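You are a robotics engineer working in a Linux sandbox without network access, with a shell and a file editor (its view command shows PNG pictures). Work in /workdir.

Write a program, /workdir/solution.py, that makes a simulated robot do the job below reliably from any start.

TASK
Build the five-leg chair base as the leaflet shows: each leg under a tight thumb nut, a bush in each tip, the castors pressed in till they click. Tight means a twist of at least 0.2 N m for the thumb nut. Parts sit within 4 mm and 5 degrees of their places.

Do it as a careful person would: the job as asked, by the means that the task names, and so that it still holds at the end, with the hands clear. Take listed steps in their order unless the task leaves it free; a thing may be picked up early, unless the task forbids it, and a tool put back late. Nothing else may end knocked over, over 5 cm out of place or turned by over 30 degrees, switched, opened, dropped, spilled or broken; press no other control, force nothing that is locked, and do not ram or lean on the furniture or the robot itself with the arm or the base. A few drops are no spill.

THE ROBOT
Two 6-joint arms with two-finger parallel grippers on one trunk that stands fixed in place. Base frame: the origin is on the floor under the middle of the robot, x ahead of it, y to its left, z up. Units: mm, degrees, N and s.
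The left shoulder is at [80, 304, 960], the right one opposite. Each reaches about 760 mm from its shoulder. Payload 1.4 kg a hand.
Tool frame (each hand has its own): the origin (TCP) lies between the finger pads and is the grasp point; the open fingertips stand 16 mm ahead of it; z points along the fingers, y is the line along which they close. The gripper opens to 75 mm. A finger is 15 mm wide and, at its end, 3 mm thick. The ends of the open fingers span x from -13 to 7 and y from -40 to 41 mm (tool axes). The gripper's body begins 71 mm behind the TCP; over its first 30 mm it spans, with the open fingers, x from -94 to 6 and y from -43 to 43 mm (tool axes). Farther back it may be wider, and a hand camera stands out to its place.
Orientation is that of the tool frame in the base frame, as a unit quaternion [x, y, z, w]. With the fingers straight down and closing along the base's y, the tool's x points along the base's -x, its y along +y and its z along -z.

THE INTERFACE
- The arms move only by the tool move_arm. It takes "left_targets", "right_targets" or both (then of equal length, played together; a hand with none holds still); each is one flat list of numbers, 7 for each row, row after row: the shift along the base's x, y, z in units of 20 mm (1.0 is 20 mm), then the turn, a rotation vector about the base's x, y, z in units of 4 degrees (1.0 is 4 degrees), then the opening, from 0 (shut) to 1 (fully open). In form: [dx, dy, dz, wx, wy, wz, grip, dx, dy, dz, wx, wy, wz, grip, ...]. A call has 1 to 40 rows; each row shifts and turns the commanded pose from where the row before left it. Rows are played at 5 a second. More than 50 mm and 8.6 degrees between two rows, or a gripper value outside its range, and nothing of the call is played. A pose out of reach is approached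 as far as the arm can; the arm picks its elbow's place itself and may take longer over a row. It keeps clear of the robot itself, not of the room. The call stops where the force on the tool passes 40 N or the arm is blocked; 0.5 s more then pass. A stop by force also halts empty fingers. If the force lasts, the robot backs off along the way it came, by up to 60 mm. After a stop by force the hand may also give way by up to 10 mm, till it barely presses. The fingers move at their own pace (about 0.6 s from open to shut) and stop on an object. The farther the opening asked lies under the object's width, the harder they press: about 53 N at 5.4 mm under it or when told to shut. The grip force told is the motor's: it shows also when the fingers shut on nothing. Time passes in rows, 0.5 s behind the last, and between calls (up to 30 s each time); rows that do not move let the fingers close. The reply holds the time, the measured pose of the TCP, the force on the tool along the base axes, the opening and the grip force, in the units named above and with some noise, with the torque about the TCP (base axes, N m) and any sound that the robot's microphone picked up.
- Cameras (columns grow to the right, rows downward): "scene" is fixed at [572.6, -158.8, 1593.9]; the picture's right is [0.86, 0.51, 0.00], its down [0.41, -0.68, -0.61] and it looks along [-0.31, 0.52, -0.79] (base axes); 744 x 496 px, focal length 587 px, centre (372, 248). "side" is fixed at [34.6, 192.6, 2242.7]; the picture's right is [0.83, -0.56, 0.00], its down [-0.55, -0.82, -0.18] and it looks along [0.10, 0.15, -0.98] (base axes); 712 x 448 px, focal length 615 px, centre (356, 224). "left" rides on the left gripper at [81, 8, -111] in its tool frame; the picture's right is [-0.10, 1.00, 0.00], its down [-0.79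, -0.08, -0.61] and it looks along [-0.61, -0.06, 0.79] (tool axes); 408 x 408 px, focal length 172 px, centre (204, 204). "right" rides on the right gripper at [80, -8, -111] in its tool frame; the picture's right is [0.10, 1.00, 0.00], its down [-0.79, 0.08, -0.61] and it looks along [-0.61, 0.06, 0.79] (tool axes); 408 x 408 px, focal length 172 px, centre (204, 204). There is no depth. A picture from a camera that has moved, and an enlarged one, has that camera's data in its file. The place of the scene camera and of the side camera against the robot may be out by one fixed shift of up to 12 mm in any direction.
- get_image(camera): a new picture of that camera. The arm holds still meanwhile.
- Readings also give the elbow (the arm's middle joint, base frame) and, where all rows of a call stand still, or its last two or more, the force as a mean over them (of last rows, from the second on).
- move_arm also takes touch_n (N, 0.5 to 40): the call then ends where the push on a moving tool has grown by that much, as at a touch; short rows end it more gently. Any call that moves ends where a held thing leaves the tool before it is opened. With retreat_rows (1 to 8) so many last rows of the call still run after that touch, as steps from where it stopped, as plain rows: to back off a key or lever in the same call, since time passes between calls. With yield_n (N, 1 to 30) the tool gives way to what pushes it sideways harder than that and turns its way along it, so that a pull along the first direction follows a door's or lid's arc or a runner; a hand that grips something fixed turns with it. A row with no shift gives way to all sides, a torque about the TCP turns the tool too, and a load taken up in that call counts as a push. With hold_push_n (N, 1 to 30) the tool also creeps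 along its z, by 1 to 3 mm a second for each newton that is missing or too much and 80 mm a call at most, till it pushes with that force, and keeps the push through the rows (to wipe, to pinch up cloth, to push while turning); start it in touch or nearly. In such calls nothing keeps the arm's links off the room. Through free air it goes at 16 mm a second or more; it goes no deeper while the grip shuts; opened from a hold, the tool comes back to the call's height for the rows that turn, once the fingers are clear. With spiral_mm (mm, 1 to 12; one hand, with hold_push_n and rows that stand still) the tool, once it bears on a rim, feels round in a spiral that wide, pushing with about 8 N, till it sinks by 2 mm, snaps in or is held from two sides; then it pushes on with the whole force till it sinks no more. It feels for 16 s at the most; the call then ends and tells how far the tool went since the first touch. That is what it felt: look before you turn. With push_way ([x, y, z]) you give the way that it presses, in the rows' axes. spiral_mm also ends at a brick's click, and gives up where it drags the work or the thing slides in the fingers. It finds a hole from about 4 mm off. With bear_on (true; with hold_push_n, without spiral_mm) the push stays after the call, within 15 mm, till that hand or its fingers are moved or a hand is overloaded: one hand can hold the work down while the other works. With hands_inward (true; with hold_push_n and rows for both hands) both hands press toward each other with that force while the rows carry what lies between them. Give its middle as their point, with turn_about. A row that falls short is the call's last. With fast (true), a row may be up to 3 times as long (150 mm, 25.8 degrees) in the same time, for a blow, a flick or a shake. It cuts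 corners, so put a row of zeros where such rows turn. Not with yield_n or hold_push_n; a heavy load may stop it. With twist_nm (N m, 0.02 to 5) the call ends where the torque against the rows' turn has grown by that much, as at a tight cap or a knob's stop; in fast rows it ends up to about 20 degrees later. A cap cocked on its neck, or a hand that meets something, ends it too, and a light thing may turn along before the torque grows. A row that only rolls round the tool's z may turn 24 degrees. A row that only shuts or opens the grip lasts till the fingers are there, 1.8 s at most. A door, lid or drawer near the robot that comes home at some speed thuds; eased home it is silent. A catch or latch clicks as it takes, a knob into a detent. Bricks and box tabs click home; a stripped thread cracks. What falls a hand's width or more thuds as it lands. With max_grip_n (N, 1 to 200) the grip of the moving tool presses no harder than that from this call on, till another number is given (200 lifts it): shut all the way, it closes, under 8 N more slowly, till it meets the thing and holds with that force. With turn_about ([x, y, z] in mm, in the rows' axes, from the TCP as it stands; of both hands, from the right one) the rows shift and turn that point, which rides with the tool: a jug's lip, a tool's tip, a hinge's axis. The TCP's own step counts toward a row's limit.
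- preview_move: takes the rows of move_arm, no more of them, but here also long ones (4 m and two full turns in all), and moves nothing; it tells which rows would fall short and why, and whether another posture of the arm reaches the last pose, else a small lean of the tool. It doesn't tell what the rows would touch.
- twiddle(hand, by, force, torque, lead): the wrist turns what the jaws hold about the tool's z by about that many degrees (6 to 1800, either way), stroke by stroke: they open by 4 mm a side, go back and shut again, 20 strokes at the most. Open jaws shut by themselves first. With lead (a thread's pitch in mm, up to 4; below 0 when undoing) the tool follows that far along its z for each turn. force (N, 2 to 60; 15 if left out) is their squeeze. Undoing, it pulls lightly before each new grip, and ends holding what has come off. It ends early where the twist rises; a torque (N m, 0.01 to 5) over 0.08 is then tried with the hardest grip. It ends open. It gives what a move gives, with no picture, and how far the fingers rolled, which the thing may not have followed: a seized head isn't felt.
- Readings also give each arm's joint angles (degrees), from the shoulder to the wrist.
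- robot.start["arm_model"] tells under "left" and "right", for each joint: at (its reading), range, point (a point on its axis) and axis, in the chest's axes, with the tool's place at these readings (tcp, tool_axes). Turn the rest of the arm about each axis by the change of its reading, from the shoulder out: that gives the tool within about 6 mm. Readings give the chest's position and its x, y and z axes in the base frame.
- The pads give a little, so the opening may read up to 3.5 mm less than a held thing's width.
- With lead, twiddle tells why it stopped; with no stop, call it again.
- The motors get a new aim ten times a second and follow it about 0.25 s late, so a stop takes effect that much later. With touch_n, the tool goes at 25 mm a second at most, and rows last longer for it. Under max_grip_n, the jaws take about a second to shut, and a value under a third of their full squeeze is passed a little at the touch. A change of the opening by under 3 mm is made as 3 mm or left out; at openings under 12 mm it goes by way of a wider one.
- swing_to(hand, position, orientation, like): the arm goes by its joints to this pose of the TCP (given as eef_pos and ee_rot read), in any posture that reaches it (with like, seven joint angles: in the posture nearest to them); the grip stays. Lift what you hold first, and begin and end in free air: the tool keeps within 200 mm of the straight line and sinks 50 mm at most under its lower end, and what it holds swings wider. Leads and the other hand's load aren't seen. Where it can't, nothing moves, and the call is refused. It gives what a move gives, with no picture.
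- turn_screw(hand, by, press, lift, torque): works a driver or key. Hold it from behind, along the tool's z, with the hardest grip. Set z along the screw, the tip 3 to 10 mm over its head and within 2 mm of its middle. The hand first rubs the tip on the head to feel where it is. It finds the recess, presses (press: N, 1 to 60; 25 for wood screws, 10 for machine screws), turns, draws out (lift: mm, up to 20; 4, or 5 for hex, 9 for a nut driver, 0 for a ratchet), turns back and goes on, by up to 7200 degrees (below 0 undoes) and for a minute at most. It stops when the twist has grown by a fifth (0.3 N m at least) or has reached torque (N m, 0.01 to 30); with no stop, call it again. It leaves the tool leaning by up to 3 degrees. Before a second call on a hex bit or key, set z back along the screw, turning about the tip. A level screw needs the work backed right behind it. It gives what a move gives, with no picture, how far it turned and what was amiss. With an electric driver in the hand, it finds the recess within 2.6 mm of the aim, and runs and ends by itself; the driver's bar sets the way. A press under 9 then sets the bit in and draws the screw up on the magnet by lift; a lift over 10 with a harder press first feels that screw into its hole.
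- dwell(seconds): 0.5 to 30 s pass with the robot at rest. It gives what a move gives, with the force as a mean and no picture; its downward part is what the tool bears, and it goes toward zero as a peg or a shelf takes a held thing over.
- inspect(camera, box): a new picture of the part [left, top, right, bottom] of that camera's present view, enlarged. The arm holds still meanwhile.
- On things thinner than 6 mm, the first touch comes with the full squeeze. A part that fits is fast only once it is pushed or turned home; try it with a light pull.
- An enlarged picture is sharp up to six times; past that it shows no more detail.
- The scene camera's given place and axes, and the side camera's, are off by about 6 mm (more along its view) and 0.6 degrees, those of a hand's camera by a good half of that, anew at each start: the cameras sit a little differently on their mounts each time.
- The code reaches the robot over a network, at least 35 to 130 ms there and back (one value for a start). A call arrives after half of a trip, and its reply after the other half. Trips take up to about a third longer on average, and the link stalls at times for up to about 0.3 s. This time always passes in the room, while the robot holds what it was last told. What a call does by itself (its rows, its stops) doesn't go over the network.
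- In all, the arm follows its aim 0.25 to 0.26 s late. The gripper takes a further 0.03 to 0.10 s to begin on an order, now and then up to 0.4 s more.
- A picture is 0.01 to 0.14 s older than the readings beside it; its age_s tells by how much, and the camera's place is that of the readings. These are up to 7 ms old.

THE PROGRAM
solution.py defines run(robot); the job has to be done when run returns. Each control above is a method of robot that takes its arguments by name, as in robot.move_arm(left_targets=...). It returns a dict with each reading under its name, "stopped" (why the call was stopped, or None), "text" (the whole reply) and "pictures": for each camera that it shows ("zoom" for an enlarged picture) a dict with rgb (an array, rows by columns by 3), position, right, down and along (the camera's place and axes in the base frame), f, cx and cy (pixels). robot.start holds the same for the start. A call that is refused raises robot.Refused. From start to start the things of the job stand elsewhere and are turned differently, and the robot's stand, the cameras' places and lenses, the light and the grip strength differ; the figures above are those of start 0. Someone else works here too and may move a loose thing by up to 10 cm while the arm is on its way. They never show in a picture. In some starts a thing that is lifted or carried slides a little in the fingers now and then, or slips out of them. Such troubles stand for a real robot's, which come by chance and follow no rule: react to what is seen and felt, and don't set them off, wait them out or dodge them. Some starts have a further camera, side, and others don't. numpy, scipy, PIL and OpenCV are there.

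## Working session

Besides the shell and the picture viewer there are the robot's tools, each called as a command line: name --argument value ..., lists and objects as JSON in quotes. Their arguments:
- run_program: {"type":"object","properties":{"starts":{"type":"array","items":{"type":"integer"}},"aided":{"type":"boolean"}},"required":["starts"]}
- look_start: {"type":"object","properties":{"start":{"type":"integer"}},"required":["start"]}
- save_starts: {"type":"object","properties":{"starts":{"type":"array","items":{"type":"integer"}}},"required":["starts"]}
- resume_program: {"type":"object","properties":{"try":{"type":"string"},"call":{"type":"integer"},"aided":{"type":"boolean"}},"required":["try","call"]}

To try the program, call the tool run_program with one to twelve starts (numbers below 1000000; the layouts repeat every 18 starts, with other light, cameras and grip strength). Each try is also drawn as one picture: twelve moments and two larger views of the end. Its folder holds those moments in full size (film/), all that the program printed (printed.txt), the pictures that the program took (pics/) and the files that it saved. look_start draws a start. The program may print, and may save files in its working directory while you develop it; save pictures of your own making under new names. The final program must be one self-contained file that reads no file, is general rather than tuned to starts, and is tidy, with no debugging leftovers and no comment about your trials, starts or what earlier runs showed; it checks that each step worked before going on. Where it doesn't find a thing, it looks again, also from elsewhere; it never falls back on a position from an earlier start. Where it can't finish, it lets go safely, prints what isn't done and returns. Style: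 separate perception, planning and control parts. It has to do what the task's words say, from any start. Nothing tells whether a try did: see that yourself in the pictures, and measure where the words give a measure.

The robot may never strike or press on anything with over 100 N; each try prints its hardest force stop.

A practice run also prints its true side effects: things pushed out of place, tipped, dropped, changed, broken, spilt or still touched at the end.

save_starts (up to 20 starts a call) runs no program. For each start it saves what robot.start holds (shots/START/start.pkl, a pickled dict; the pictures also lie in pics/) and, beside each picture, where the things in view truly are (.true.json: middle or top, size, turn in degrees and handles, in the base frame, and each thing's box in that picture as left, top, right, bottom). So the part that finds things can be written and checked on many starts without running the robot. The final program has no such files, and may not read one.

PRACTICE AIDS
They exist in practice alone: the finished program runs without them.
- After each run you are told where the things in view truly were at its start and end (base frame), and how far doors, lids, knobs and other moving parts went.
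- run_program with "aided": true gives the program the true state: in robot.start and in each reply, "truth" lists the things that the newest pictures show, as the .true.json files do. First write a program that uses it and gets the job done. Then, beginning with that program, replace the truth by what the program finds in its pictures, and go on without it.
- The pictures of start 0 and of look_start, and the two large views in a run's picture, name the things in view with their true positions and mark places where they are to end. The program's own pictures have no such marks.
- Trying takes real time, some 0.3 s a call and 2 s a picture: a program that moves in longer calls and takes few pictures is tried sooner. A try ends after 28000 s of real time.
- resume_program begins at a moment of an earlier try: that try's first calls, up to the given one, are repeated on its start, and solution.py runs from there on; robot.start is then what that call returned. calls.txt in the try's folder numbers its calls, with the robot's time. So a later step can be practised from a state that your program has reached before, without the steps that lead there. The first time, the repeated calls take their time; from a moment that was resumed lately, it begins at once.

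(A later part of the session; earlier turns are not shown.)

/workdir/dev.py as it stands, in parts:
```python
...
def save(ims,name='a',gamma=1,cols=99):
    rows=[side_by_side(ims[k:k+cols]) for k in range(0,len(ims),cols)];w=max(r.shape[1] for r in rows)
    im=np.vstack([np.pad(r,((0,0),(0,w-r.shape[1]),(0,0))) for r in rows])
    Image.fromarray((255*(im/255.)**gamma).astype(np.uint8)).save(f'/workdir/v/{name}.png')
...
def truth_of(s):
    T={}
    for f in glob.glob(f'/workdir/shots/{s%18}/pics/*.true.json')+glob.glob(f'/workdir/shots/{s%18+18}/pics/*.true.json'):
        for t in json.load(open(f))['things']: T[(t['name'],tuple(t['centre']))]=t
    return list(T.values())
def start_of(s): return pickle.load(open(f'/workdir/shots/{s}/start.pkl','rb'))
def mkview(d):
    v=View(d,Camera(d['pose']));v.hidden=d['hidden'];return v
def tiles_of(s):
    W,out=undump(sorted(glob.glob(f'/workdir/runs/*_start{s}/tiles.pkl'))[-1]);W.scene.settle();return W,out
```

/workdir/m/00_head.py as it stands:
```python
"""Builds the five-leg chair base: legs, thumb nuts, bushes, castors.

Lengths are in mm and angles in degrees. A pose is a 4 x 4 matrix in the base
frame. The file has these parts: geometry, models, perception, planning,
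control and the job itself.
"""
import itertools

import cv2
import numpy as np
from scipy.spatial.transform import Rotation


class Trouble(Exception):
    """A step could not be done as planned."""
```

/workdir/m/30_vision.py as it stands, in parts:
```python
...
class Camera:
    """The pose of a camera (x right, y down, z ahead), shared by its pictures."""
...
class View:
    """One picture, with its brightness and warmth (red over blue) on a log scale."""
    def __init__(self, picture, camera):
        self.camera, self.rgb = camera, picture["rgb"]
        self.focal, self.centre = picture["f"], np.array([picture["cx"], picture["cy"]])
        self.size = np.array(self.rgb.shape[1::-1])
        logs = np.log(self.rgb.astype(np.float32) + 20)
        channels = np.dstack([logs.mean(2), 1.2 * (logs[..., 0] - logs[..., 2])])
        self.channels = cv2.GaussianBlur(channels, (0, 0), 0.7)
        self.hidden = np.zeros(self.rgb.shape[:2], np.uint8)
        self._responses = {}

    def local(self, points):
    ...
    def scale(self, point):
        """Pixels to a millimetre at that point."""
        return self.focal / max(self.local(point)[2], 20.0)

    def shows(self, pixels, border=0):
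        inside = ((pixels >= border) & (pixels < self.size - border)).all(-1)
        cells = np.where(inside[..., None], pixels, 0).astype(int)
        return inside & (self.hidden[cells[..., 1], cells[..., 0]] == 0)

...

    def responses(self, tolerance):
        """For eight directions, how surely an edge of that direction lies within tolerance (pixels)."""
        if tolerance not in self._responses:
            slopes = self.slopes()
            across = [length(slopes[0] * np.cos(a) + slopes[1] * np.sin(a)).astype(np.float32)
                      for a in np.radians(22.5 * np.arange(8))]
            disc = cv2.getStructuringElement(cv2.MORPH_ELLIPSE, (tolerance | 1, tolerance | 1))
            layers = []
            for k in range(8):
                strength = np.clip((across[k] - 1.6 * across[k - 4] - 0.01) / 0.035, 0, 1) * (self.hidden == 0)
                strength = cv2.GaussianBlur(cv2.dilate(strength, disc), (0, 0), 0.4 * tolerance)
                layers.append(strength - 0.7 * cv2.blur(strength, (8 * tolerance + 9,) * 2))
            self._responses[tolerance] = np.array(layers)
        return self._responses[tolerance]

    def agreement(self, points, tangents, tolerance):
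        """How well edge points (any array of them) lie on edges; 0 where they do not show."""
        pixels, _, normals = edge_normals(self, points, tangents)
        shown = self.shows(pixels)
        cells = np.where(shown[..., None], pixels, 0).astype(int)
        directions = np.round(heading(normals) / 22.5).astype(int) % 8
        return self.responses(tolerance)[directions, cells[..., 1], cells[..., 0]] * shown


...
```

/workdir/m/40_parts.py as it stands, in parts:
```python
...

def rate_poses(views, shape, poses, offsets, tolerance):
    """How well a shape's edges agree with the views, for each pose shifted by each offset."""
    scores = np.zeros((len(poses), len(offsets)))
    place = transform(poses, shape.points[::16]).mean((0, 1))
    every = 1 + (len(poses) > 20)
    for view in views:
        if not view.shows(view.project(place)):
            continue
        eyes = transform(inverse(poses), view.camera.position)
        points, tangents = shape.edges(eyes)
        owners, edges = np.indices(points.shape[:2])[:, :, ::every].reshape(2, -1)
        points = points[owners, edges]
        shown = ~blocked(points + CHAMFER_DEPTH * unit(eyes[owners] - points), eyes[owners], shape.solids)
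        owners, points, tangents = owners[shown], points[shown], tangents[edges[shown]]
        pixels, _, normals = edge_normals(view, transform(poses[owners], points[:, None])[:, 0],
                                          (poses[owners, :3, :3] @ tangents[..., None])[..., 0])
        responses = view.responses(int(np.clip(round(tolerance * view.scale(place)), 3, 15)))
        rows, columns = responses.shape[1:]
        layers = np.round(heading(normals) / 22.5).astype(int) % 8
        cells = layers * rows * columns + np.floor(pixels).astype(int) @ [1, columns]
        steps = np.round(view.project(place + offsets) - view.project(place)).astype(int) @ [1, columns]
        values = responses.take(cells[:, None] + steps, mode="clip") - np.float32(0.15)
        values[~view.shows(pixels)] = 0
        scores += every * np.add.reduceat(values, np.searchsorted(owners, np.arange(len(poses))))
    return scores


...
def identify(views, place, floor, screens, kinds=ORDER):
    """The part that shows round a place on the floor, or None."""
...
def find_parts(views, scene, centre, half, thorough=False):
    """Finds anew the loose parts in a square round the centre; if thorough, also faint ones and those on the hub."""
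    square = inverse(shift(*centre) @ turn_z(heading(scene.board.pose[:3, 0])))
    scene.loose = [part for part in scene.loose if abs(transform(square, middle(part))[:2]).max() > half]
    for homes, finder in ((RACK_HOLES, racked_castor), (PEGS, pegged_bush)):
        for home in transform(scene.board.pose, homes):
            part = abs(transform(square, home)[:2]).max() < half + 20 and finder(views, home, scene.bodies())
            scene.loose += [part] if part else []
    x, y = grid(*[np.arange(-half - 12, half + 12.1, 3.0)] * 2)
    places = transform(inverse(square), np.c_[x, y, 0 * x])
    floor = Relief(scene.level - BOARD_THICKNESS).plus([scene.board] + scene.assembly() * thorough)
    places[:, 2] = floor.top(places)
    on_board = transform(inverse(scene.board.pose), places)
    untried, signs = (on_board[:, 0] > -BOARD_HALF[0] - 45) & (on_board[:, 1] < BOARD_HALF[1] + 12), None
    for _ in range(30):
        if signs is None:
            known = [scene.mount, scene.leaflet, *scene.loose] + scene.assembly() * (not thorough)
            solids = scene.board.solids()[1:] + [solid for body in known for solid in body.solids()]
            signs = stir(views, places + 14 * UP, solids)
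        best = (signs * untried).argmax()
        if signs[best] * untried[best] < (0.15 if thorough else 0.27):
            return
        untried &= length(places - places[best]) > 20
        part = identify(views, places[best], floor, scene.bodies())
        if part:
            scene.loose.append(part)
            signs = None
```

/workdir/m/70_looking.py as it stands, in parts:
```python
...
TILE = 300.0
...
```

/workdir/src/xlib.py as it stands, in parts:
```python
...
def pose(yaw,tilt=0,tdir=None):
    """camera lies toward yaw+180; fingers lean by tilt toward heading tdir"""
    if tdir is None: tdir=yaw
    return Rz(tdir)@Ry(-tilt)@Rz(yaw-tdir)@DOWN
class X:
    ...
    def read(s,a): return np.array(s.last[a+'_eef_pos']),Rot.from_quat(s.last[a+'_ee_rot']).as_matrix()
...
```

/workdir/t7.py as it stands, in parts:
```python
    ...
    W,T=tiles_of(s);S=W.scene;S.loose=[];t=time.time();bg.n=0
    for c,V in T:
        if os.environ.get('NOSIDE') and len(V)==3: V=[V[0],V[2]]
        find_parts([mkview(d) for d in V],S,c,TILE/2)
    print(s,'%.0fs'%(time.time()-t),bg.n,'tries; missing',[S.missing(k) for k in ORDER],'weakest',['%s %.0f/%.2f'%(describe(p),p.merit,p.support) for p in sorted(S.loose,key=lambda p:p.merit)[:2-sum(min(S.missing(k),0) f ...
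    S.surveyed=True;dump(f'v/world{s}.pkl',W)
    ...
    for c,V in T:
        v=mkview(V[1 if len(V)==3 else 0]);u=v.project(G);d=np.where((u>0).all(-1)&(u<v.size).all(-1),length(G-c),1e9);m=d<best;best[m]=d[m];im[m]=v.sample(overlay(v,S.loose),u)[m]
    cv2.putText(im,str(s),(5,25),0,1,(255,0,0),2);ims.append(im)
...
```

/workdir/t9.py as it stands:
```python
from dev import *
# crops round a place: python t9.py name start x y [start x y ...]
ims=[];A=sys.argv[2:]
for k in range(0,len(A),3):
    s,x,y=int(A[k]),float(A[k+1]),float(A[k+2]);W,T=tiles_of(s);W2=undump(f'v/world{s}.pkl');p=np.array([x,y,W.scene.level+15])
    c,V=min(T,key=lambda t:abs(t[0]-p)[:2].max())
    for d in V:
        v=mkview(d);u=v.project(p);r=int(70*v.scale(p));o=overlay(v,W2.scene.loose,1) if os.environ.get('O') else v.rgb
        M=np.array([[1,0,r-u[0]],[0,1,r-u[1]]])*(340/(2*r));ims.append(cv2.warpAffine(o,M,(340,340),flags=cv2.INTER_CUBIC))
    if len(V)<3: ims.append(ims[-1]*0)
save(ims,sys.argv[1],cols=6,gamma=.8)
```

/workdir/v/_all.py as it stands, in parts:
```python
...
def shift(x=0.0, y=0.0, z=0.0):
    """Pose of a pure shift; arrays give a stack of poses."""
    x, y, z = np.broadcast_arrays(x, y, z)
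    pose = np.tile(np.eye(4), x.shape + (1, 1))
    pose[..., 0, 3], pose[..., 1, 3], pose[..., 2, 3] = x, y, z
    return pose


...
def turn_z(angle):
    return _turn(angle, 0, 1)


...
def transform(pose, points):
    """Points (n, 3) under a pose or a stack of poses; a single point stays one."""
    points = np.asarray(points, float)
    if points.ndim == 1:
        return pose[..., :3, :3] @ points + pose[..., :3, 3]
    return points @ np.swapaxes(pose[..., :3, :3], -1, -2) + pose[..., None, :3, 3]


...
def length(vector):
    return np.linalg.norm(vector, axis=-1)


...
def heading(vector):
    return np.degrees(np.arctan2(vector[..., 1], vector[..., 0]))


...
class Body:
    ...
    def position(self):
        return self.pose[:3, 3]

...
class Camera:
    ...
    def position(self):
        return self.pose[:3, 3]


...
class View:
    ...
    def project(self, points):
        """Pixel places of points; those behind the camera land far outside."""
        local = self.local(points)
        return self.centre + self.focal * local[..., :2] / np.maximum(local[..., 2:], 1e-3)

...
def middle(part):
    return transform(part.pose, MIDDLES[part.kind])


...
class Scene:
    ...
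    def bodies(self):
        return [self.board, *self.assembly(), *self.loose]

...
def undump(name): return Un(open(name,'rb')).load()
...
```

```bash
cd /workdir && cat x/s1.py; echo ------; cat x/old/common.py; echo -----; cat x/old/e9.py; echo ----; cat x/old/e8.py; echo; ls runs | tail -25; du -sh runs
```

```text
_fc=find_camera
def find_camera(view,bodies,*a):
    p=view.camera.pose;f=_fc(view,bodies,*a);P('cam #%d %.2f'%(N(),f.support()),sum(f.seen.values()),difference(view.camera.pose,p));return f
@after(None,'find_hub')
def _(r,*a,**k): P('hub %.2f'%r[1].support(),r[1].seen[r[0]],r[0].position)
@after(None,'find_board')
def _(r,*a,**k): P('board %.2f'%r[1].support(),r[0].position,heading(r[0].pose[:3,0]))
def main(R):
    W=Workshop(R);W.get_ready()
    for a in W.arms.values(): P(a.errors.values)
    checkpoint(W);out=[]
    for c,V in W.tile_views(W.tiles(),380.):
        out.append((c,[dict(rgb=v.rgb,f=v.focal,cx=v.centre[0],cy=v.centre[1],pose=v.camera.pose,hidden=v.hidden) for v in V]))
    dump('tiles.pkl',(W,out));checkpoint(W)
------
def hand_pose(p,yaw,tilt=0,tdir=None):
    if tdir is None: tdir=yaw
    return shift(*p)@turn_z(tdir)@turn_y(-tilt)@turn_z(yaw-tdir)@FINGERS_DOWN
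def goto(a,T,**k):
    a.correction=np.eye(4);q=a.errors.joints_for(T);assert not np.isnan(q).any(),'reach'
    return a.follow(a.arc(q),**k)
def lin(a,T,step=12,**k): return a.follow(a.line(T,step),**k)
def show(a,tag,r=None,goal=None):
    P(tag,'#%d'%(len(R.log)-1),'t%.0f'%R.last['time_s'],a.tool[:3,3],'' if goal is None else 'err '+str(difference(a.tool,goal)),'F',a.force,'M',a.moment,'w %.1f/%.0f'%(a.width,a.squeeze),*([l[:150] for l in extra(r) if 'allow a turn' not in l] if r else []))
def calibrate(a,bodies,poses):
    for T in poses:
        goto(a,T,rest=3);v=a.look();pred=v.camera.pose
        f=find_camera(v,bodies,a.errors.camera_covariance(a.joints,a.sense))
        P('cal',a.side,'%.2f'%f.support(),sum(f.seen.values()),difference(v.camera.pose,pred))
        if f.support()>.5: a.errors.learn(a.joints,a.sense,v.camera.pose,4*f.covariance(v.camera)+ArmErrors.SCATTER)
        v=View(R.last['pictures'][a.side],Camera(a.errors.mount()));f=Fit([v],[Body('fingers',np.eye(4),finger_shape(a.width))],{v.camera:loosely(6,1)},(8,6,4,3,2,2))
        P('  fing','%.2f'%f.support(),difference(v.camera.pose,a.errors.mount()))
        if f.support()>.7: a.errors.learn(np.full(6,np.nan),np.zeros(6),v.camera.pose,4*f.covariance(v.camera)+ArmErrors.SCATTER)
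    P(a.errors.values)
def tour(a,target):
    out=[];S=shoulder(a.side);h0=heading(target-S)
    for r,dh,z,yaw,tilt,tdir in[(340,0,930,0,0,0),(380,25,900,-70,0,0),(400,-20,900,70,0,0),(440,0,880,20,30,0),(360,15,900,-30,25,-90),(300,-15,940,40,20,90),(450,0,860,-60,0,0),(330,0,860,0,0,0)]:
        h=h0+dh;out.append(hand_pose([S[0]+r*np.cos(np.radians(h)),S[1]+r*np.sin(np.radians(h)),z],h+yaw,tilt,h+tdir))
    return out
def setup(R):
    T=R.start['truth'];h=np.array(T[0]['centre'])
    board=Body('board',shift(h[0],h[1],749));hub=Body('hub',shift(h[0]+12.8,h[1],749)@turn_z(180))
    arms={s:Arm(R,s,R.start['pictures'][s]) for s in MIRROR}
    return board,hub,arms['left'],arms['right']
def checkpoint(name,obj):
    pickle.dump((len(R.log)-1,obj),open(f'ck_{name}.pkl','wb'));P('CHECKPOINT',name,len(R.log)-1)
def state(a): return {k:v for k,v in vars(a).items() if k not in('robot','errors','lens')},vars(a.errors),vars(a.lens)
def restore(st):
    a=Arm.__new__(Arm);a.robot=R;vars(a).update(st[0]);a.errors=ArmErrors.__new__(ArmErrors);vars(a.errors).update(st[1]);a.lens=Lens.__new__(Lens);vars(a.lens).update(st[2]);return a

_follow=Arm.follow
def follow(self,path,*a,**k):
    q0=self.joints;b0=self.bias;r=_follow(self,path,*a,**k)
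    R.log[-1][1]['dev']=dict(side=self.side,q0=q0,bias=b0,path=np.array(path),q=self.joints,sense=self.sense,cmd=backward(self.side,self.command));return r
Arm.follow=follow
_kick=Arm.kick
def kick(self,steps):
    q0=self.joints;_kick(self,steps);R.log[-1][1]['kick']=(steps,self.joints-q0)
    if VERB: P('   kick',steps,self.joints-q0)
Arm.kick=kick;VERB=1
def overlay(view,bodies,scale=1,screens=()):
    im=view.rgb.copy()
    im=cv2.resize(im,None,fx=scale,fy=scale,interpolation=cv2.INTER_CUBIC);S=[s for b in list(bodies)+list(screens) for s in b.solids()]
    col={'board':(0,255,255),'hub':(255,0,255),'leg':(0,255,0),'nut':(255,0,0),'bush':(0,0,255),'castor':(255,255,0)}
    for b in bodies:
        Q,_=visible_edges(view,b,S)
        for u in view.project(transform(b.pose,Q))*scale-.5: cv2.circle(im,(int(u[0]*16),int(u[1]*16)),14,col.get(b.kind,(255,0,0)),-1,cv2.LINE_AA,4)
    return im
def snap(tag,views,bodies):
    cv2.imwrite(f'o{len(R.log)-1:03d}_{tag}.png',np.hstack([overlay(v,bodies) for v in views])[...,::-1])
def observe(a,bodies,free,spots,tag='o',held=None,reaches=(8,6,4,3,2,2)):
    v=a.look();V=[v]+[w for w in(a.look_at(p,r,v.camera) for p,r in spots) if w]
    fr={v.camera:np.linalg.cholesky(a.errors.camera_covariance(a.joints,a.sense)),**free};old={b:b.pose for b in fr}
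    Fit(V[:1],bodies,fr,reaches);f=Fit(V,bodies,fr,(10,7,5,3,2,2));a.correct(v.camera);snap(tag,V,bodies)
    P('obs',tag,'#%d'%(len(R.log)-1),*['| %s %s %s'%(getattr(b,'kind','cam'),'%.2f'%f.support(b) if b in bodies else '',difference(b.pose,old[b])) for b in fr]);return f
def truth(name,k=0):
    T=[t for t in R.last['truth'] if name in t['name']];return T

def resume(path):
    n,obj=pickle.load(open(path,'rb'));return obj
VERB=0
def insert(L,B,part,goal,point,entry,free,spots,yaw=True,off=(0,0),hover=4,depth=5,tol=.5):
    """goal(): seated pose of the part; entry: height above the seat at which it meets the rim"""
    grasp=inverse(L.tool)@part.pose
    def see(tag):
        nonlocal grasp
        part.pose=L.tool@grasp;observe(L,B,free(),spots(),tag);grasp=inverse(L.tool)@part.pose
        P('   off',transform(part.pose,point)-transform(goal(),point),difference(part.pose,goal())[3:],'in hand',grasp[:3,3],grasp[:3,2])
    T=lambda h:shift(off[0],off[1],h)@goal()@inverse(grasp)
    lin(L,T(entry+14),8);see('high')
    lin(L,T(entry+hover),4);show(L,'hover',None,T(entry+hover))
    for k in range(4):
        see('hover');n=len(R.log);ok=L.trim(T(entry),transform(grasp,point),tol,yaw)
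        if len(R.log)==n: break
    L.dip(transform(grasp,point),transform(goal(),point)[2]+entry-depth,push=2);show(L,'dip');see('dip')
    return grasp
def load(path):
    sl,sr,poses=resume(path)[:3];L,Rt=restore(sl),restore(sr)
    kinds=['board','hub']+['leg']*5+['nut','bush','castor']
    return L,Rt,[Body(k,p) for k,p in zip(kinds,poses)]
def yawof(T): return heading(-T[:3,0])
def about(p,a,dz=0): return shift(p[0],p[1],dz)@turn_z(a)@shift(-p[0],-p[1],0)
def anchor(a):
    T=forward(a.side,a.joints+a.bias);r=a.call('swing_to',hand=a.side,position=T[:3,3].tolist(),orientation=Rotation.from_matrix(T[:3,:3]).as_quat().tolist());a.command=T;show(a,'anchor',r)
def tr(*names):
    R.get_image(camera='side');return [(t['centre'],t['yaw'],t['tilt']) for n in names for t in [t for t in R.last['truth'] if n in t['name']][:1]]
STIFF=np.array([80,80,80,40,10,10.])
def lead(a,F,point=None,q=None):
    J=jacobian(a.side,a.joints if q is None else q,point)[:3];return np.degrees(np.degrees(J.T@F)/1000/STIFF)
def trr(name,near):
    T=[t for t in R.last['truth'] if name in t['name']]
    if not T: return None
    t=min(T,key=lambda t:length(np.array(t['centre'])-near));return t['centre'],t['yaw'],t['tilt'],t['foot_top_z']
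-----
def main(R):
    L,A,B=load('/workdir/runs/020_start4/ck_h.pkl');board,hub,leg=B[:3];nut,bush=B[7:9]
    leg.pose=hub.pose@shift(STUD_RADIUS-LEG_HOLE,0,CHANNEL_FLOOR);bush.pose=leg.pose@shift(LEG_SOCKET,0,LEG_HEIGHT-BUSH_BODY)
    cas=Body('castor',shift(325,-180,773)@turn_y(3));B.append(cas)
    G=hand_pose([6,0,42],0)
    lin(A,shift(z=70)@A.tool);T=cas.pose@G;goto(A,shift(z=90)@T,grip=70);lin(A,shift(z=45)@T)
    observe(A,B,{cas:loosely(2,3)},[(cas.position+[10,0,25],50)],'pick');T=cas.pose@G;P(cas.pose,trr('braked',cas.position))
    r=lin(A,T,5);show(A,'at castor',r,T)
    r=A.set_grip(0);show(A,'shut',r,T)
    grasp=inverse(A.tool)@cas.pose
    r=lin(A,shift(z=30)@T,4);show(A,'lift',r);r=lin(A,shift(z=85)@T);show(A,'lift',r)
    rim=lambda:transform(bush.pose,[0,0,BUSH_HEIGHT])
    goal=lambda:shift(*rim())@turn_z(-40)
    goto(A,shift(z=45)@goal()@inverse(grasp));cas.pose=A.tool@grasp;show(A,'over')
    observe(A,B,{hub:sliding(2,1),leg:sliding(2,1),bush:sliding(2,0),cas:loosely(1.5,1.5)},[(rim()+[0,0,30],60)],'over');P(cas.pose,trr('braked',cas.position))
    grasp=insert(A,B,cas,goal,[0,0,-CASTOR_STEM],CASTOR_STEM,lambda:{hub:sliding(2,1),leg:sliding(2,1),bush:sliding(2,0),cas:loosely(1.5,1)},lambda:[(rim()+[0,0,8],30),(rim()+[0,0,40],60)],yaw=False,tol=.6,depth=8)
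    P(trr('braked',rim()),rim())
    checkpoint('i',(state(L),state(A),[b.pose for b in B]))
    for F in(0,0,3,6,10,15,20,25,30):
        T=shift(z=-1)@goal()@inverse(grasp);q=A.joints_for(blend(A.tool,T,min(1,6/max(length(difference(T,A.tool)[:3]),1))))
        r=A.send([q+A.bias+A.LAG*np.sign(q-A.joints)*(abs(q-A.joints)>.3)+lead(A,[0,0,-F])]*3);show(A,'press %d'%F,r,T);R.get_image(camera='right');P('    ',trr('braked',rim()))
        if r['stopped']: break
    A.set_grip(0,2);r=A.set_grip(70);show(A,'open',r);lin(A,shift(z=45)@A.tool);cas.pose=goal()
    observe(A,B,{hub:sliding(2,1),leg:sliding(2,1),cas:np.diag([1,1,4,1,1,3.])},[(rim()+[0,0,25],50)],'done');P(trr('braked',rim()),rim(),cas.pose)
    checkpoint('j',(state(L),state(A),[b.pose for b in B]))
----
def main(R):
    L,A,B=load('/workdir/runs/018_start4/ck_f.pkl');board,hub,leg=B[:3];nut=B[7]
    hub.pose=shift(509.7,166.7,749)@turn_z(218);leg.pose=hub.pose@shift(STUD_RADIUS-LEG_HOLE,0,CHANNEL_FLOOR);nut.pose=hub.pose@shift(STUD_RADIUS,0,48)
    A.errors=ArmErrors('right',A.errors.stated_mount)
    calibrate(A,[board,hub,leg],[shift(z=25)@T for T in tour(A,np.array([480,0,749]))])
    checkpoint('f2',(state(L),state(A),[b.pose for b in B]))
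    bush=Body('bush',shift(325,-110,749));B.append(bush)
    H=BUSH_HEIGHT+16-9
    T=hand_pose(bush.position+[0,0,H],90);goto(A,shift(z=90)@T,grip=40);lin(A,shift(z=25)@T)
    observe(A,B,{bush:sliding(3,0)},[(bush.position,25)],'pick');T=hand_pose(bush.position+[0,0,H],90)
    r=lin(A,T,5);show(A,'at bush',r,T)
    r=A.set_grip(0);show(A,'shut',r,T)
    grasp=inverse(A.tool)@bush.pose
    r=lin(A,shift(z=20)@T,4);show(A,'lift',r);r=lin(A,shift(z=100)@T);show(A,'lift',r)
    rim=lambda:transform(leg.pose,[LEG_SOCKET,0,LEG_HEIGHT])
    goal=lambda:shift(*rim()-[0,0,BUSH_BODY])
    goto(A,shift(z=50)@goal()@inverse(grasp));bush.pose=A.tool@grasp;show(A,'over')
    observe(A,B,{hub:sliding(4,2),leg:sliding(4,2),bush:loosely(1.5,.3)},[(rim(),30)],'over')
    grasp=insert(A,B,bush,goal,[0,0,0],BUSH_BODY,lambda:{hub:sliding(2,1),leg:sliding(2,1),bush:loosely(1.5,.3)},lambda:[(rim()+[0,0,8],30)],yaw=False,tol=.6,depth=6)
    P(trr('bush',rim()),rim())
    checkpoint('g',(state(A),state(L),[b.pose for b in B]))
    for F in(0,3,6,10,15,20):
        T=shift(z=-1)@goal()@inverse(grasp);q=A.joints_for(blend(A.tool,T,min(1,6/max(length(difference(T,A.tool)[:3]),1))))
        r=A.send([q+A.bias+A.LAG*np.sign(q-A.joints)*(abs(q-A.joints)>.3)+lead(A,[0,0,-F])]*3);show(A,'press %d'%F,r,T)
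    A.set_grip(0,2);r=A.set_grip(40);show(A,'open',r);lin(A,shift(z=25)@A.tool);bush.pose=goal()
    observe(A,B,{hub:sliding(2,1),leg:sliding(2,1),bush:np.diag([1,1,4,0,0,0.])},[(rim()+[0,0,5],30)],'done');P(trr('bush',rim()),rim(),bush.position)
    checkpoint('h',(state(L),state(A),[b.pose for b in B]))

027_start16
027_start17
027_start2
027_start3
027_start6
027_start7
027_start8
028_start18
028_start19
028_start20
028_start21
028_start22
028_start23
028_start24
028_start25
028_start26
029_start27
029_start28
029_start29
029_start30
029_start31
029_start32
029_start33
029_start34
029_start35
2.3G	runs
```

```bash
cd /workdir && sed -i "s/if os.environ.get('NOSIDE') and len(V)==3: V=\[V\[0\],V\[2\]\]/if os.environ.get('NOSIDE'): V=[d for d in V if d['pose'][2,3]<1900]/; s/v=mkview(V\[1 if len(V)==3 else 0\])/v=mkview(max(V,key=lambda d:d['pose'][2,3]))/" t7.py && sed -i "s/    if len(V)<3: ims.append(ims\[-1\]\*0)/    ims+=[ims[-1]*0]*(4-len(V))/; s/cols=6/cols=4/" t9.py && export OMP_NUM_THREADS=1 && (python t7.py a 18 19 20 21 22 23 24 25 26 > v/a.txt 2>&1 & python t7.py b 27 28 29 30 31 32 33 34 35 > v/b.txt 2>&1; wait); cat v/a.txt v/b.txt
```

```text
18 30s 53 tries; missing [0, 0, 0, 0] weakest ['bush [471. 323. 765.] t0 36/0.91', 'nut [303. 237. 757.] t0 37/0.90']
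19 25s 32 tries; missing [0, 0, 0, 0] weakest ['bush [289. -92. 772.] t2 30/0.96', 'nut [ 483. -117.  762.] t0 44/0.94']
20 24s 25 tries; missing [0, 0, 0, 0] weakest ['nut [524. -75. 758.] t0 45/0.91', 'nut [336. -47. 758.] t0 57/0.91']
21 20s 32 tries; missing [0, 0, 0, 1] weakest ['bush [ 324. -122.  759.] t0 39/0.88', 'bush [ 400. -122.  759.] t0 50/0.91']
22 21s 33 tries; missing [0, 0, 1, 0] weakest ['castor [ 337. -171.  808.] t4 28/0.86', 'nut [748. -24. 755.] t0 46/0.77']
23 21s 31 tries; missing [0, 0, 0, 0] weakest ['bush [ 527. -132.  762.] t0 33/0.92', 'bush [ 351. -142.  762.] t0 41/0.95']
24 30s 37 tries; missing [0, 0, 0, 0] weakest ['bush [559. -71. 783.] t0 38/0.86', 'bush [436. -86. 783.] t0 44/0.82']
25 31s 42 tries; missing [0, 0, 0, 0] weakest ['nut [ 655. -102.  743.] t0 44/0.82', 'nut [691. -51. 743.] t0 59/0.79']
26 23s 40 tries; missing [0, 0, 2, 1] weakest ['nut [ 568. -126.  752.] t0 35/0.86', 'nut [ 668. -126.  752.] t0 42/0.92']
27 22s 29 tries; missing [0, -1, 1, 0] weakest ['nut [ 316. -108.  762.] t171 22/0.66', 'bush [ 392. -107.  767.] t0 32/0.97', 'bush [552. -94. 767.] t0 44/0.91']
28 31s 42 tries; missing [0, 0, 0, 0] weakest ['bush [327. -61. 772.] t0 39/0.87', 'bush [387. -88. 772.] t0 54/0.91']
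29 25s 32 tries; missing [0, 0, 0, 0] weakest ['bush [ 598. -101.  757.] t0 36/0.85', 'nut [ 520. -118.  748.] t0 40/0.90']
30 30s 35 tries; missing [0, 1, 0, 0] weakest ['nut [ 430. -115.  752.] t0 41/0.91', 'bush [294. -90. 760.] t0 56/0.85']
31 22s 24 tries; missing [0, 0, 0, 0] weakest ['castor [ 313. -324.  768.] t85 44/0.77', 'bush [ 325. -118.  770.] t0 58/0.90']
32 25s 28 tries; missing [0, -1, 1, 0] weakest ['nut [720.  22. 754.] t90 33/0.54', 'bush [310. -90. 769.] t0 46/0.86', 'bush [377. -90. 769.] t0 51/0.81']
33 30s 45 tries; missing [0, 0, 0, 0] weakest ['bush [ 516. -116.  773.] t0 41/0.91', 'nut [ 764. -130.  755.] t0 42/0.84']
34 25s 27 tries; missing [0, 0, 0, 0] weakest ['bush [ 541. -187.  766.] t0 61/0.85', 'nut [ 736. -129.  758.] t0 67/0.84']
35 28s 42 tries; missing [0, 0, 0, 0] weakest ['bush [561. -55. 767.] t0 50/0.88', 'castor [ 303. -243.  764.] t68 62/0.79']
```

```bash
cd /workdir && export OMP_NUM_THREADS=1 && O=1 python t9.py c 22 337 -171 27 316 -108 32 720 22 && python - <<'E'
from dev import *
for s in(21,22,26,27,30,32):
    W=undump(f'v/world{s}.pkl');S=W.scene
    print(s,[(p.kind[0],*middle(p).round().astype(int).tolist()) for p in S.loose if p.kind!='leg'])
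    for t in truth_of(s):
        k={'thumb nut':'nut','castor bush':'bush','braked castor':'castor'}.get(t['name'].rstrip(' 0123456789'))
        if k and min([length(p.position[:2]-t['centre'][:2]) if k!='castor' else length(middle(p)[:2]-t['centre'][:2])-10 for p in S.loose if p.kind==k])>20: print('   missed',k,t['centre'],t.get('tilt'))
E
```

```text
21 [('b', 672, -101, 759), ('b', 756, -83, 750), ('n', 567, -39, 750), ('n', 616, -83, 750), ('n', 402, -42, 750), ('n', 476, -62, 750), ('n', 344, -64, 750), ('b', 464, -106, 759), ('c', 572, -192, 795), ('c', 697, -192, 766), ('c', 419, -193, 794), ('c', 496, -192, 794), ('b', 324, -122, 759), ('b', 400, -122, 759)]
   missed castor [364.0, -258.0, 765.0] 52
22 [('b', 629, -20, 772), ('b', 541, -16, 772), ('n', 617, -67, 764), ('n', 748, -24, 755), ('b', 367, -87, 772), ('n', 470, -41, 764), ('n', 372, -29, 764), ('n', 318, -41, 764), ('c', 565, -171, 809), ('c', 688, -182, 779), ('c', 337, -171, 808), ('c', 489, -170, 808), ('b', 476, -121, 772), ('c', 454, -214, 779)]
   missed bush [325.0, -110.0, 760.0] 0
26 [('b', 697, -37, 760), ('b', 319, -77, 760), ('n', 439, -36, 752), ('b', 380, -82, 760), ('n', 502, -38, 752), ('n', 307, -34, 752), ('c', 585, -177, 797), ('c', 661, -177, 797), ('n', 668, -126, 752), ('n', 568, -126, 752), ('c', 431, -174, 797), ('c', 478, -137, 779)]
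   missed bush [477.0, -109.0, 760.0] 0
   missed bush [719.0, -149.0, 750.0] 77
   missed castor [270.0, -132.0, 760.0] 44
27 [('b', 661, -23, 767), ('n', 659, -67, 758), ('b', 552, -94, 767), ('n', 467, -46, 758), ('n', 392, -47, 758), ('n', 516, -29, 758), ('n', 315, -47, 758), ('c', 563, -176, 803), ('c', 679, -194, 775), ('c', 558, -279, 765), ('c', 411, -177, 802), ('c', 487, -177, 802), ('b', 392, -107, 767), ('b', 447, -130, 767), ('n', 316, -108, 762)]
   missed bush [325.0, -110.0, 760.0] 0
30 [('b', 676, -77, 760), ('b', 668, -44, 760), ('n', 606, -14, 752), ('n', 395, -24, 752), ('n', 303, -21, 752), ('b', 382, -82, 760), ('c', 571, -165, 796), ('c', 693, -127, 762), ('c', 420, -168, 796), ('b', 475, -97, 760), ('b', 294, -90, 760), ('n', 430, -115, 752), ('c', 351, -287, 758), ('c', 482, -184, 790)]
32 [('b', 750, -43, 760), ('n', 720, 22, 754), ('n', 562, -72, 761), ('n', 376, -41, 761), ('n', 443, -21, 761), ('n', 319, -44, 761), ('c', 571, -162, 806), ('c', 725, -204, 769), ('c', 344, -162, 805), ('c', 420, -162, 805), ('c', 495, -162, 806), ('b', 459, -105, 769), ('b', 377, -90, 769), ('n', 516, -115, 761), ('b', 310, -90, 769)]
   missed bush [720.0, 4.0, 750.0] 77
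```

View /workdir/v/c.png

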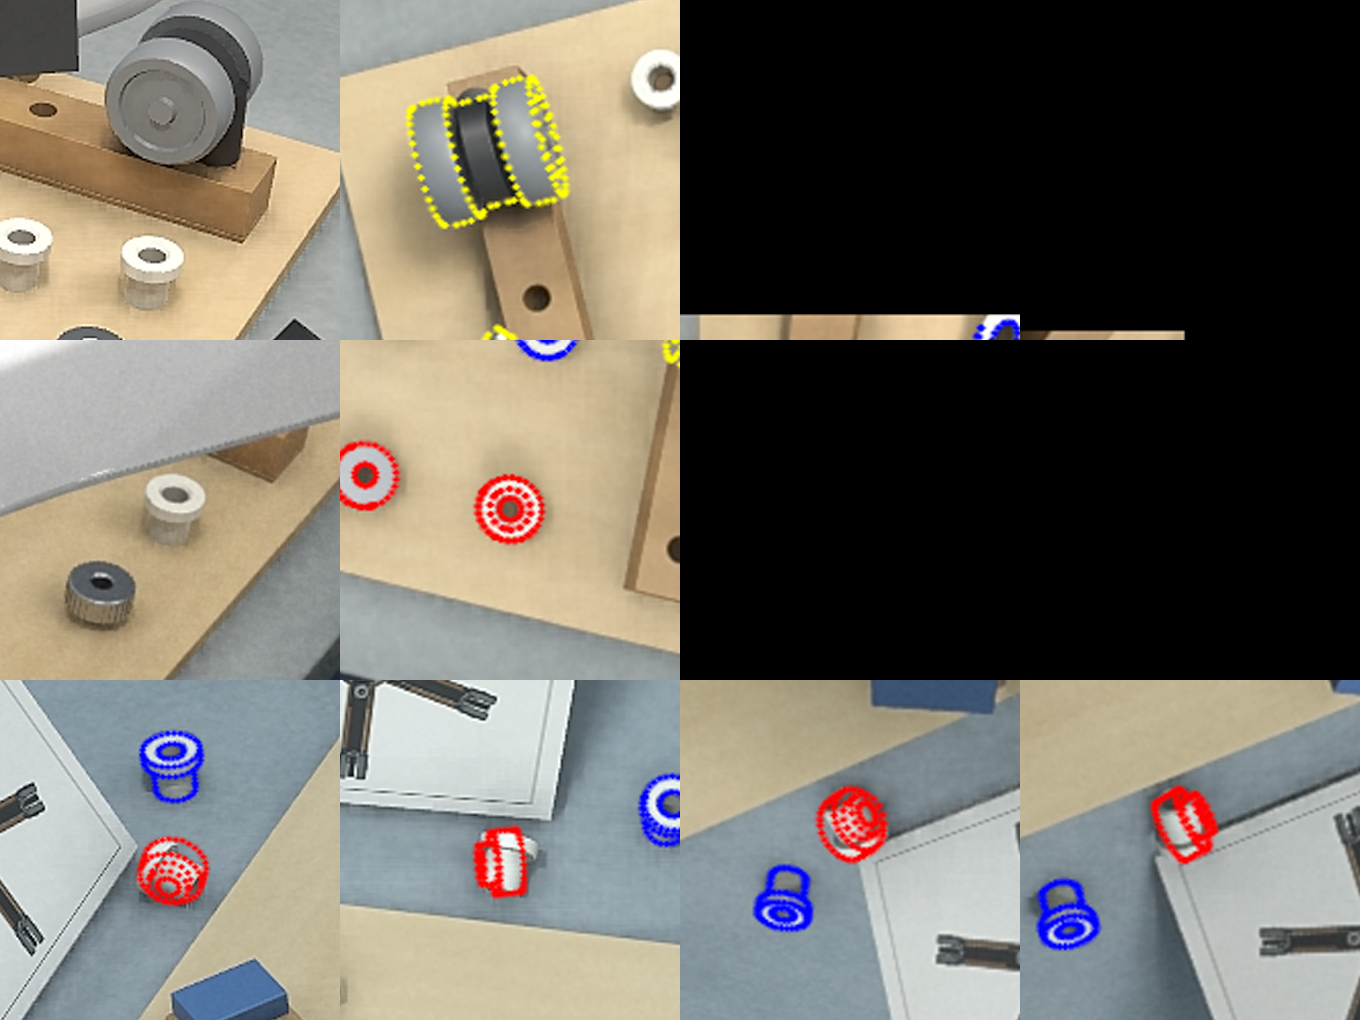

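```bash
cd /workdir && export OMP_NUM_THREADS=1 && python - <<'E'
from dev import *
W,T=tiles_of(27);ims=[]
for c,V in T[:4]:
    print(c,[d['pose'][:3,3].round() for d in V],[d['f'] for d in V])
    for d in V:
        v=mkview(d);im=v.rgb.copy();sq=transform(shift(*c)@turn_z(heading(W.scene.board.pose[:3,0])),[(-150,-150,0),(150,-150,0),(150,150,0),(-150,150,0)])
        im[v.hidden>0]//=2
        cv2.polylines(im,[v.project(sq).astype(np.int32)],True,(255,0,0),2);ims.append(cv2.resize(im,(int(260*im.shape[1]/im.shape[0]),260),interpolation=cv2.INTER_AREA))
    ims+=[ims[-1]*0]*(4-len(V))
save(ims,'c',cols=4)
E
```

```text
[659.87  34.24 747.88] [array([ -93., 1013., 1744.]), array([ 247.,   63., 1860.]), array([456., 247., 988.]), array([365.,  47., 991.])] [1922.3, 1258.0, 387.3, 389.0]
[369.88  32.65 747.88] [array([ -93., 1013., 1744.]), array([ 247.,   63., 1860.]), array([ 354.,  202., 1085.]), array([ 204.,   32., 1092.])] [1745.0, 1216.6, 377.3, 382.6]
[ 661.42 -245.75  747.88] [array([ -93., 1013., 1744.]), array([ 247.,   63., 1860.]), array([ 400., -164., 1013.]), array([ 422., -390., 1008.])] [2096.4, 1192.1, 386.0, 387.9]
[ 371.42 -247.35  747.88] [array([ -93., 1013., 1744.]), array([ 247.,   63., 1860.]), array([ 376., -124., 1062.]), array([ 427., -381., 1053.])] [1903.9, 1147.4, 171.5, 171.5]
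```

View /workdir/v/c.png

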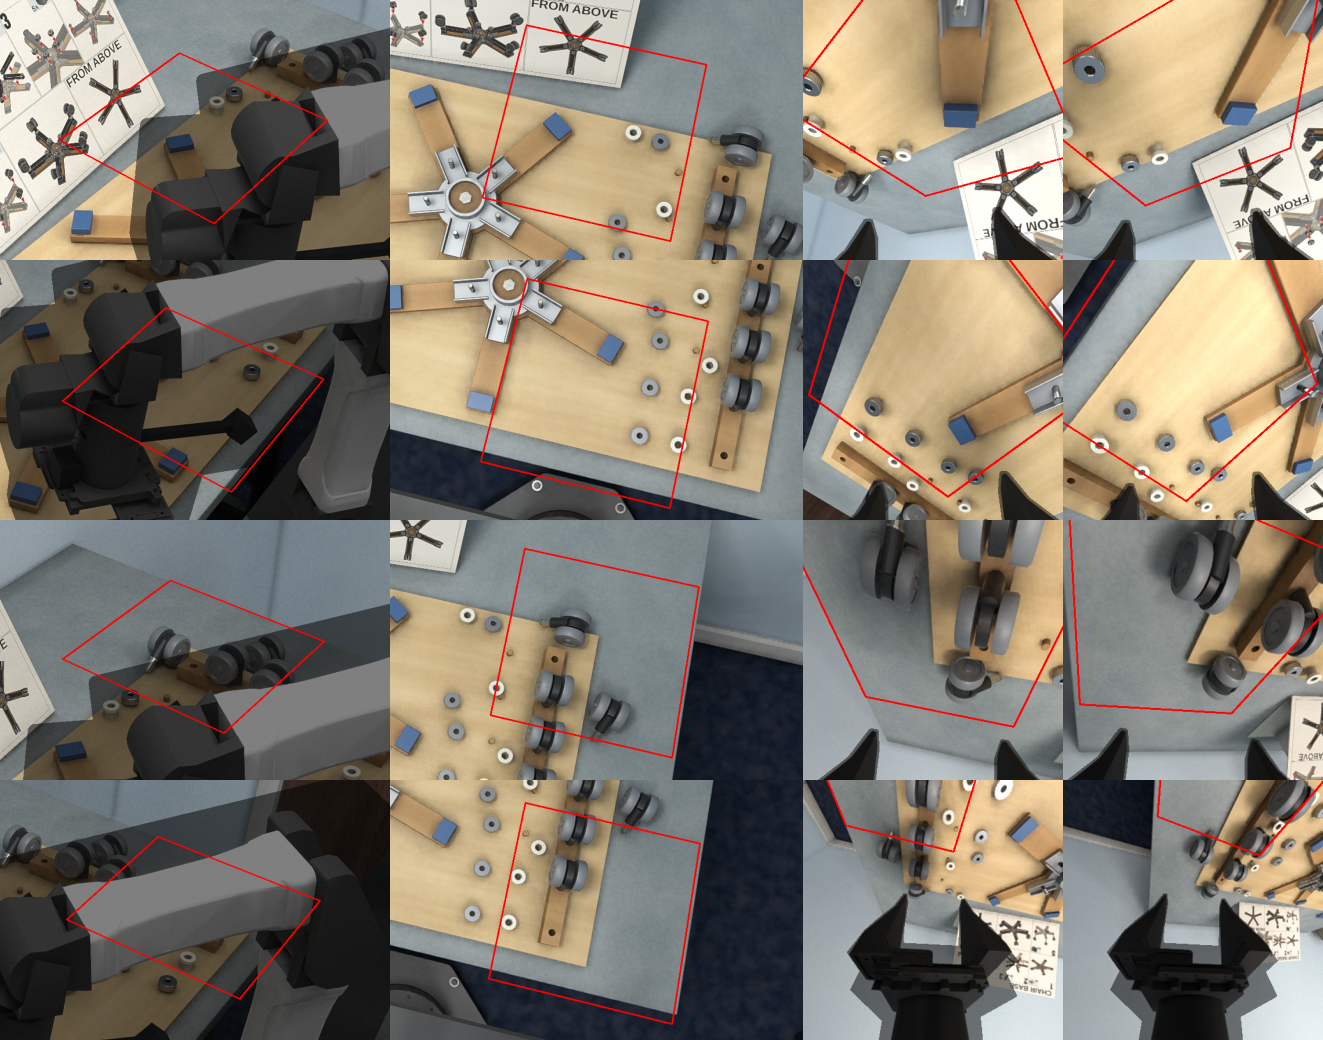

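```bash
cd /workdir && python - <<'E'
import re
def sub(f,a,b,n=1):
    s=open(f).read();assert a in s,(f,a);open(f,'w').write(s.replace(a,b,n))
sub('m/00_head.py','import itertools','import functools\nimport itertools')
sub('m/30_vision.py','''        self._responses = {}
''','')
s=open('m/30_vision.py').read()
a=s.index('    def responses(self');b=s.index('    def agreement(')
s=s[:a]+'''    @functools.lru_cache(maxsize=14)
    def responses(self, tolerance):
        """For eight directions, how surely an edge of that direction lies within tolerance (pixels)."""
        slopes = self.slopes()
        across = [length(slopes[0] * np.cos(a) + slopes[1] * np.sin(a)).astype(np.float32)
                  for a in np.radians(22.5 * np.arange(8))]
        disc = cv2.getStructuringElement(cv2.MORPH_ELLIPSE, (tolerance | 1, tolerance | 1))
        layers = []
        for k in range(8):
            strength = np.clip((across[k] - 1.6 * across[k - 4] - 0.01) / 0.035, 0, 1) * (self.hidden == 0)
            strength = cv2.GaussianBlur(cv2.dilate(strength, disc), (0, 0), 0.4 * tolerance)
            layers.append(strength - 0.7 * cv2.blur(strength, (8 * tolerance + 9,) * 2))
        return np.array(layers)

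'''+s[b:]
open('m/30_vision.py','w').write(s)
sub('m/40_parts.py','''def rate_poses(''','''def best_views(views, place):
    """Up to four views, each of another camera, that show the surroundings of a place best."""
    ring = place + transform(turn_z(np.arange(0, 360, 30.0))[:, None], [[15, 0, 0], [35, 0, 15]]).reshape(-1, 3)
    rated = [(view.shows(view.project(ring)).mean(), view) for view in views]
    chosen = {}
    for share, view in sorted(rated, key=lambda entry: -entry[0] ** 3 * entry[1].scale(place)):
        if share > 0.6 and len(chosen) < 4:
            chosen.setdefault(view.camera, view)
    return list(chosen.values())


def rate_poses(''')
sub('m/40_parts.py','''    for view in views:
        covered = view.hidden.copy()
''','''    for view in views:
        if view.shows(view.project(places)).mean() < 0.02:
            continue
        covered = view.hidden.copy()
''')
sub('m/40_parts.py','''            part = abs(transform(square, home)[:2]).max() < half + 20 and finder(views, home, scene.bodies())
''','''            near = abs(transform(square, home)[:2]).max() < half + 20 and best_views(views, home)
            part = near and finder(near, home, scene.bodies())
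''')
sub('m/40_parts.py','''        part = identify(views, places[best], floor, scene.bodies())
''','''        near = best_views(views, places[best])
        part = near and identify(near, places[best], floor, scene.bodies())
''')
sub('dev.py','''def mkview(d):
    v=View(d,Camera(d['pose']))''','''_cams={}
def mkview(d):
    v=View(d,_cams.setdefault(d['pose'].tobytes(),Camera(d['pose'])))''')
s=open('t7.py').read()
a=s.index('    for c,V in T:\n        if os');b=s.index("    print(s,'%.0fs'")
s=s[:a]+'''    VV=[mkview(d) for c,V in T for d in V if not(os.environ.get('NOSIDE') and d['pose'][2,3]>1800)]
    for c,V in T: find_parts(VV,S,c,TILE/2)
'''+s[b:]
open('t7.py','w').write(s)
E
export OMP_NUM_THREADS=1 && (python t7.py a 18 19 20 21 22 23 24 25 26 > v/a.txt 2>&1 & python t7.py b 27 28 29 30 31 32 33 34 35 > v/b.txt 2>&1; wait); cat v/a.txt v/b.txt
```

```text
18 71s 61 tries; missing [-2, -5, 0, -1] weakest ['nut [300. 121. 750.] t90 23/0.47', 'nut [219. 202. 750.] t90 25/0.48', 'nut [266. 154. 750.] t90 25/0.48', 'nut [180. 241. 750.] t90 27/0.48', 'nut [181. 296. 750.] t90 30/0.55', 'castor [178. 273. 770.] t36 31/0.48', 'leg [193. 276. 751.] t87 40/0.75', 'leg [-90. 504. 751.] t90 49/0.74', 'nut [569. 376. 757.] t0 61/0.91', 'bush [443. 265. 765.] t0 65/0.93']
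19 52s 43 tries; missing [0, 0, 0, 0] weakest ['nut [ 686. -118.  762.] t0 58/0.78', 'bush [711. -26. 754.] t78 65/0.77']
20 43s 32 tries; missing [0, 0, -1, 0] weakest ['bush [ 261. -408.  751.] t78 29/0.59', 'nut [336. -47. 758.] t0 76/0.92', 'nut [649. -33. 758.] t0 76/0.90']
21 36s 33 tries; missing [0, 0, 0, -2] weakest ['castor [259. -60. 742.] t42 33/0.46', 'castor [226. 223. 754.] t14 33/0.44', 'castor [ 350. -276.  764.] t53 46/0.77', 'nut [567. -39. 750.] t0 67/0.79']
22 41s 35 tries; missing [0, 0, 0, -2] weakest ['nut [617. -67. 764.] t0 58/0.76', 'castor [264.  93. 799.] t28 59/0.55', 'nut [748. -24. 755.] t0 60/0.77', 'castor [ 452. -218.  782.] t87 64/0.63']
23 43s 40 tries; missing [0, 0, 0, 0] weakest ['nut [740. -87. 745.] t0 56/0.72', 'nut [ 679. -117.  754.] t0 59/0.79']
24 53s 48 tries; missing [-1, 0, 0, -1] weakest ['castor [218. 530. 783.] t139 38/0.48', 'nut [755. -46. 766.] t0 41/0.70', 'leg [ 245. -278.  769.] t84 61/0.66', 'bush [ 667. -159.  785.] t1 66/0.81']
25 57s 57 tries; missing [0, 0, 0, 0] weakest ['nut [ 655. -102.  743.] t0 43/0.79', 'nut [691. -51. 743.] t0 54/0.74']
26 42s 39 tries; missing [0, -2, 0, 0] weakest ['nut [ 261. -152.  745.] t90 22/0.60', 'nut [ 262. -387.  745.] t90 28/0.51', 'bush [ 739. -144.  745.] t78 41/0.75', 'bush [ 490. -106.  760.] t0 52/0.76']
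27 40s 30 tries; missing [-1, 0, 0, 0] weakest ['leg [ 226. -314.  752.] t90 58/0.63', 'bush [ 392. -107.  767.] t0 66/0.92', 'nut [392. -47. 758.] t0 67/0.85']
28 59s 50 tries; missing [0, 0, -1, 0] weakest ['bush [216. 326. 757.] t78 25/0.50', 'nut [668.   0. 764.] t0 66/0.83', 'nut [547.   6. 764.] t0 70/0.84']
29 44s 31 tries; missing [0, 0, 0, -1] weakest ['castor [ 266. -356.  755.] t24 41/0.50', 'nut [745. -61. 739.] t0 50/0.65', 'bush [ 597. -101.  757.] t0 53/0.78']
30 46s 36 tries; missing [-1, 1, 0, -2] weakest ['castor [ 270. -357.  756.] t35 35/0.45', 'castor [ 270. -194.  771.] t15 51/0.52', 'nut [ 430. -115.  752.] t0 59/0.90', 'leg [257. 563. 746.] t87 61/0.61', 'nut [606. -14. 752.] t0 72/0.86']
31 47s 33 tries; missing [0, 0, 0, -1] weakest ['castor [ 320. -284.  781.] t103 31/0.51', 'nut [739. -36. 753.] t0 62/0.79', 'bush [ 721. -103.  755.] t78 69/0.75']
32 44s 29 tries; missing [-1, -1, 1, 0] weakest ['nut [720.  22. 754.] t90 34/0.55', 'leg [ 251. -298.  755.] t90 56/0.64', 'bush [310. -91. 769.] t0 69/0.86', 'nut [319. -44. 761.] t0 71/0.88']
33 54s 52 tries; missing [0, 0, 0, -2] weakest ['castor [269. 221. 761.] t71 25/0.42', 'castor [238. 322. 771.] t38 40/0.51', 'nut [ 764. -130.  755.] t0 42/0.85', 'bush [ 593. -135.  773.] t0 57/0.88']
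34 48s 34 tries; missing [0, 0, 0, 0] weakest ['bush [ 541. -187.  766.] t0 59/0.82', 'nut [ 736. -129.  758.] t0 67/0.84']
35 60s 56 tries; missing [0, 0, 0, -1] weakest ['castor [207. 243. 773.] t43 36/0.55', 'nut [634. -95. 759.] t0 63/0.87', 'nut [630. -16. 758.] t2 68/0.84']
```

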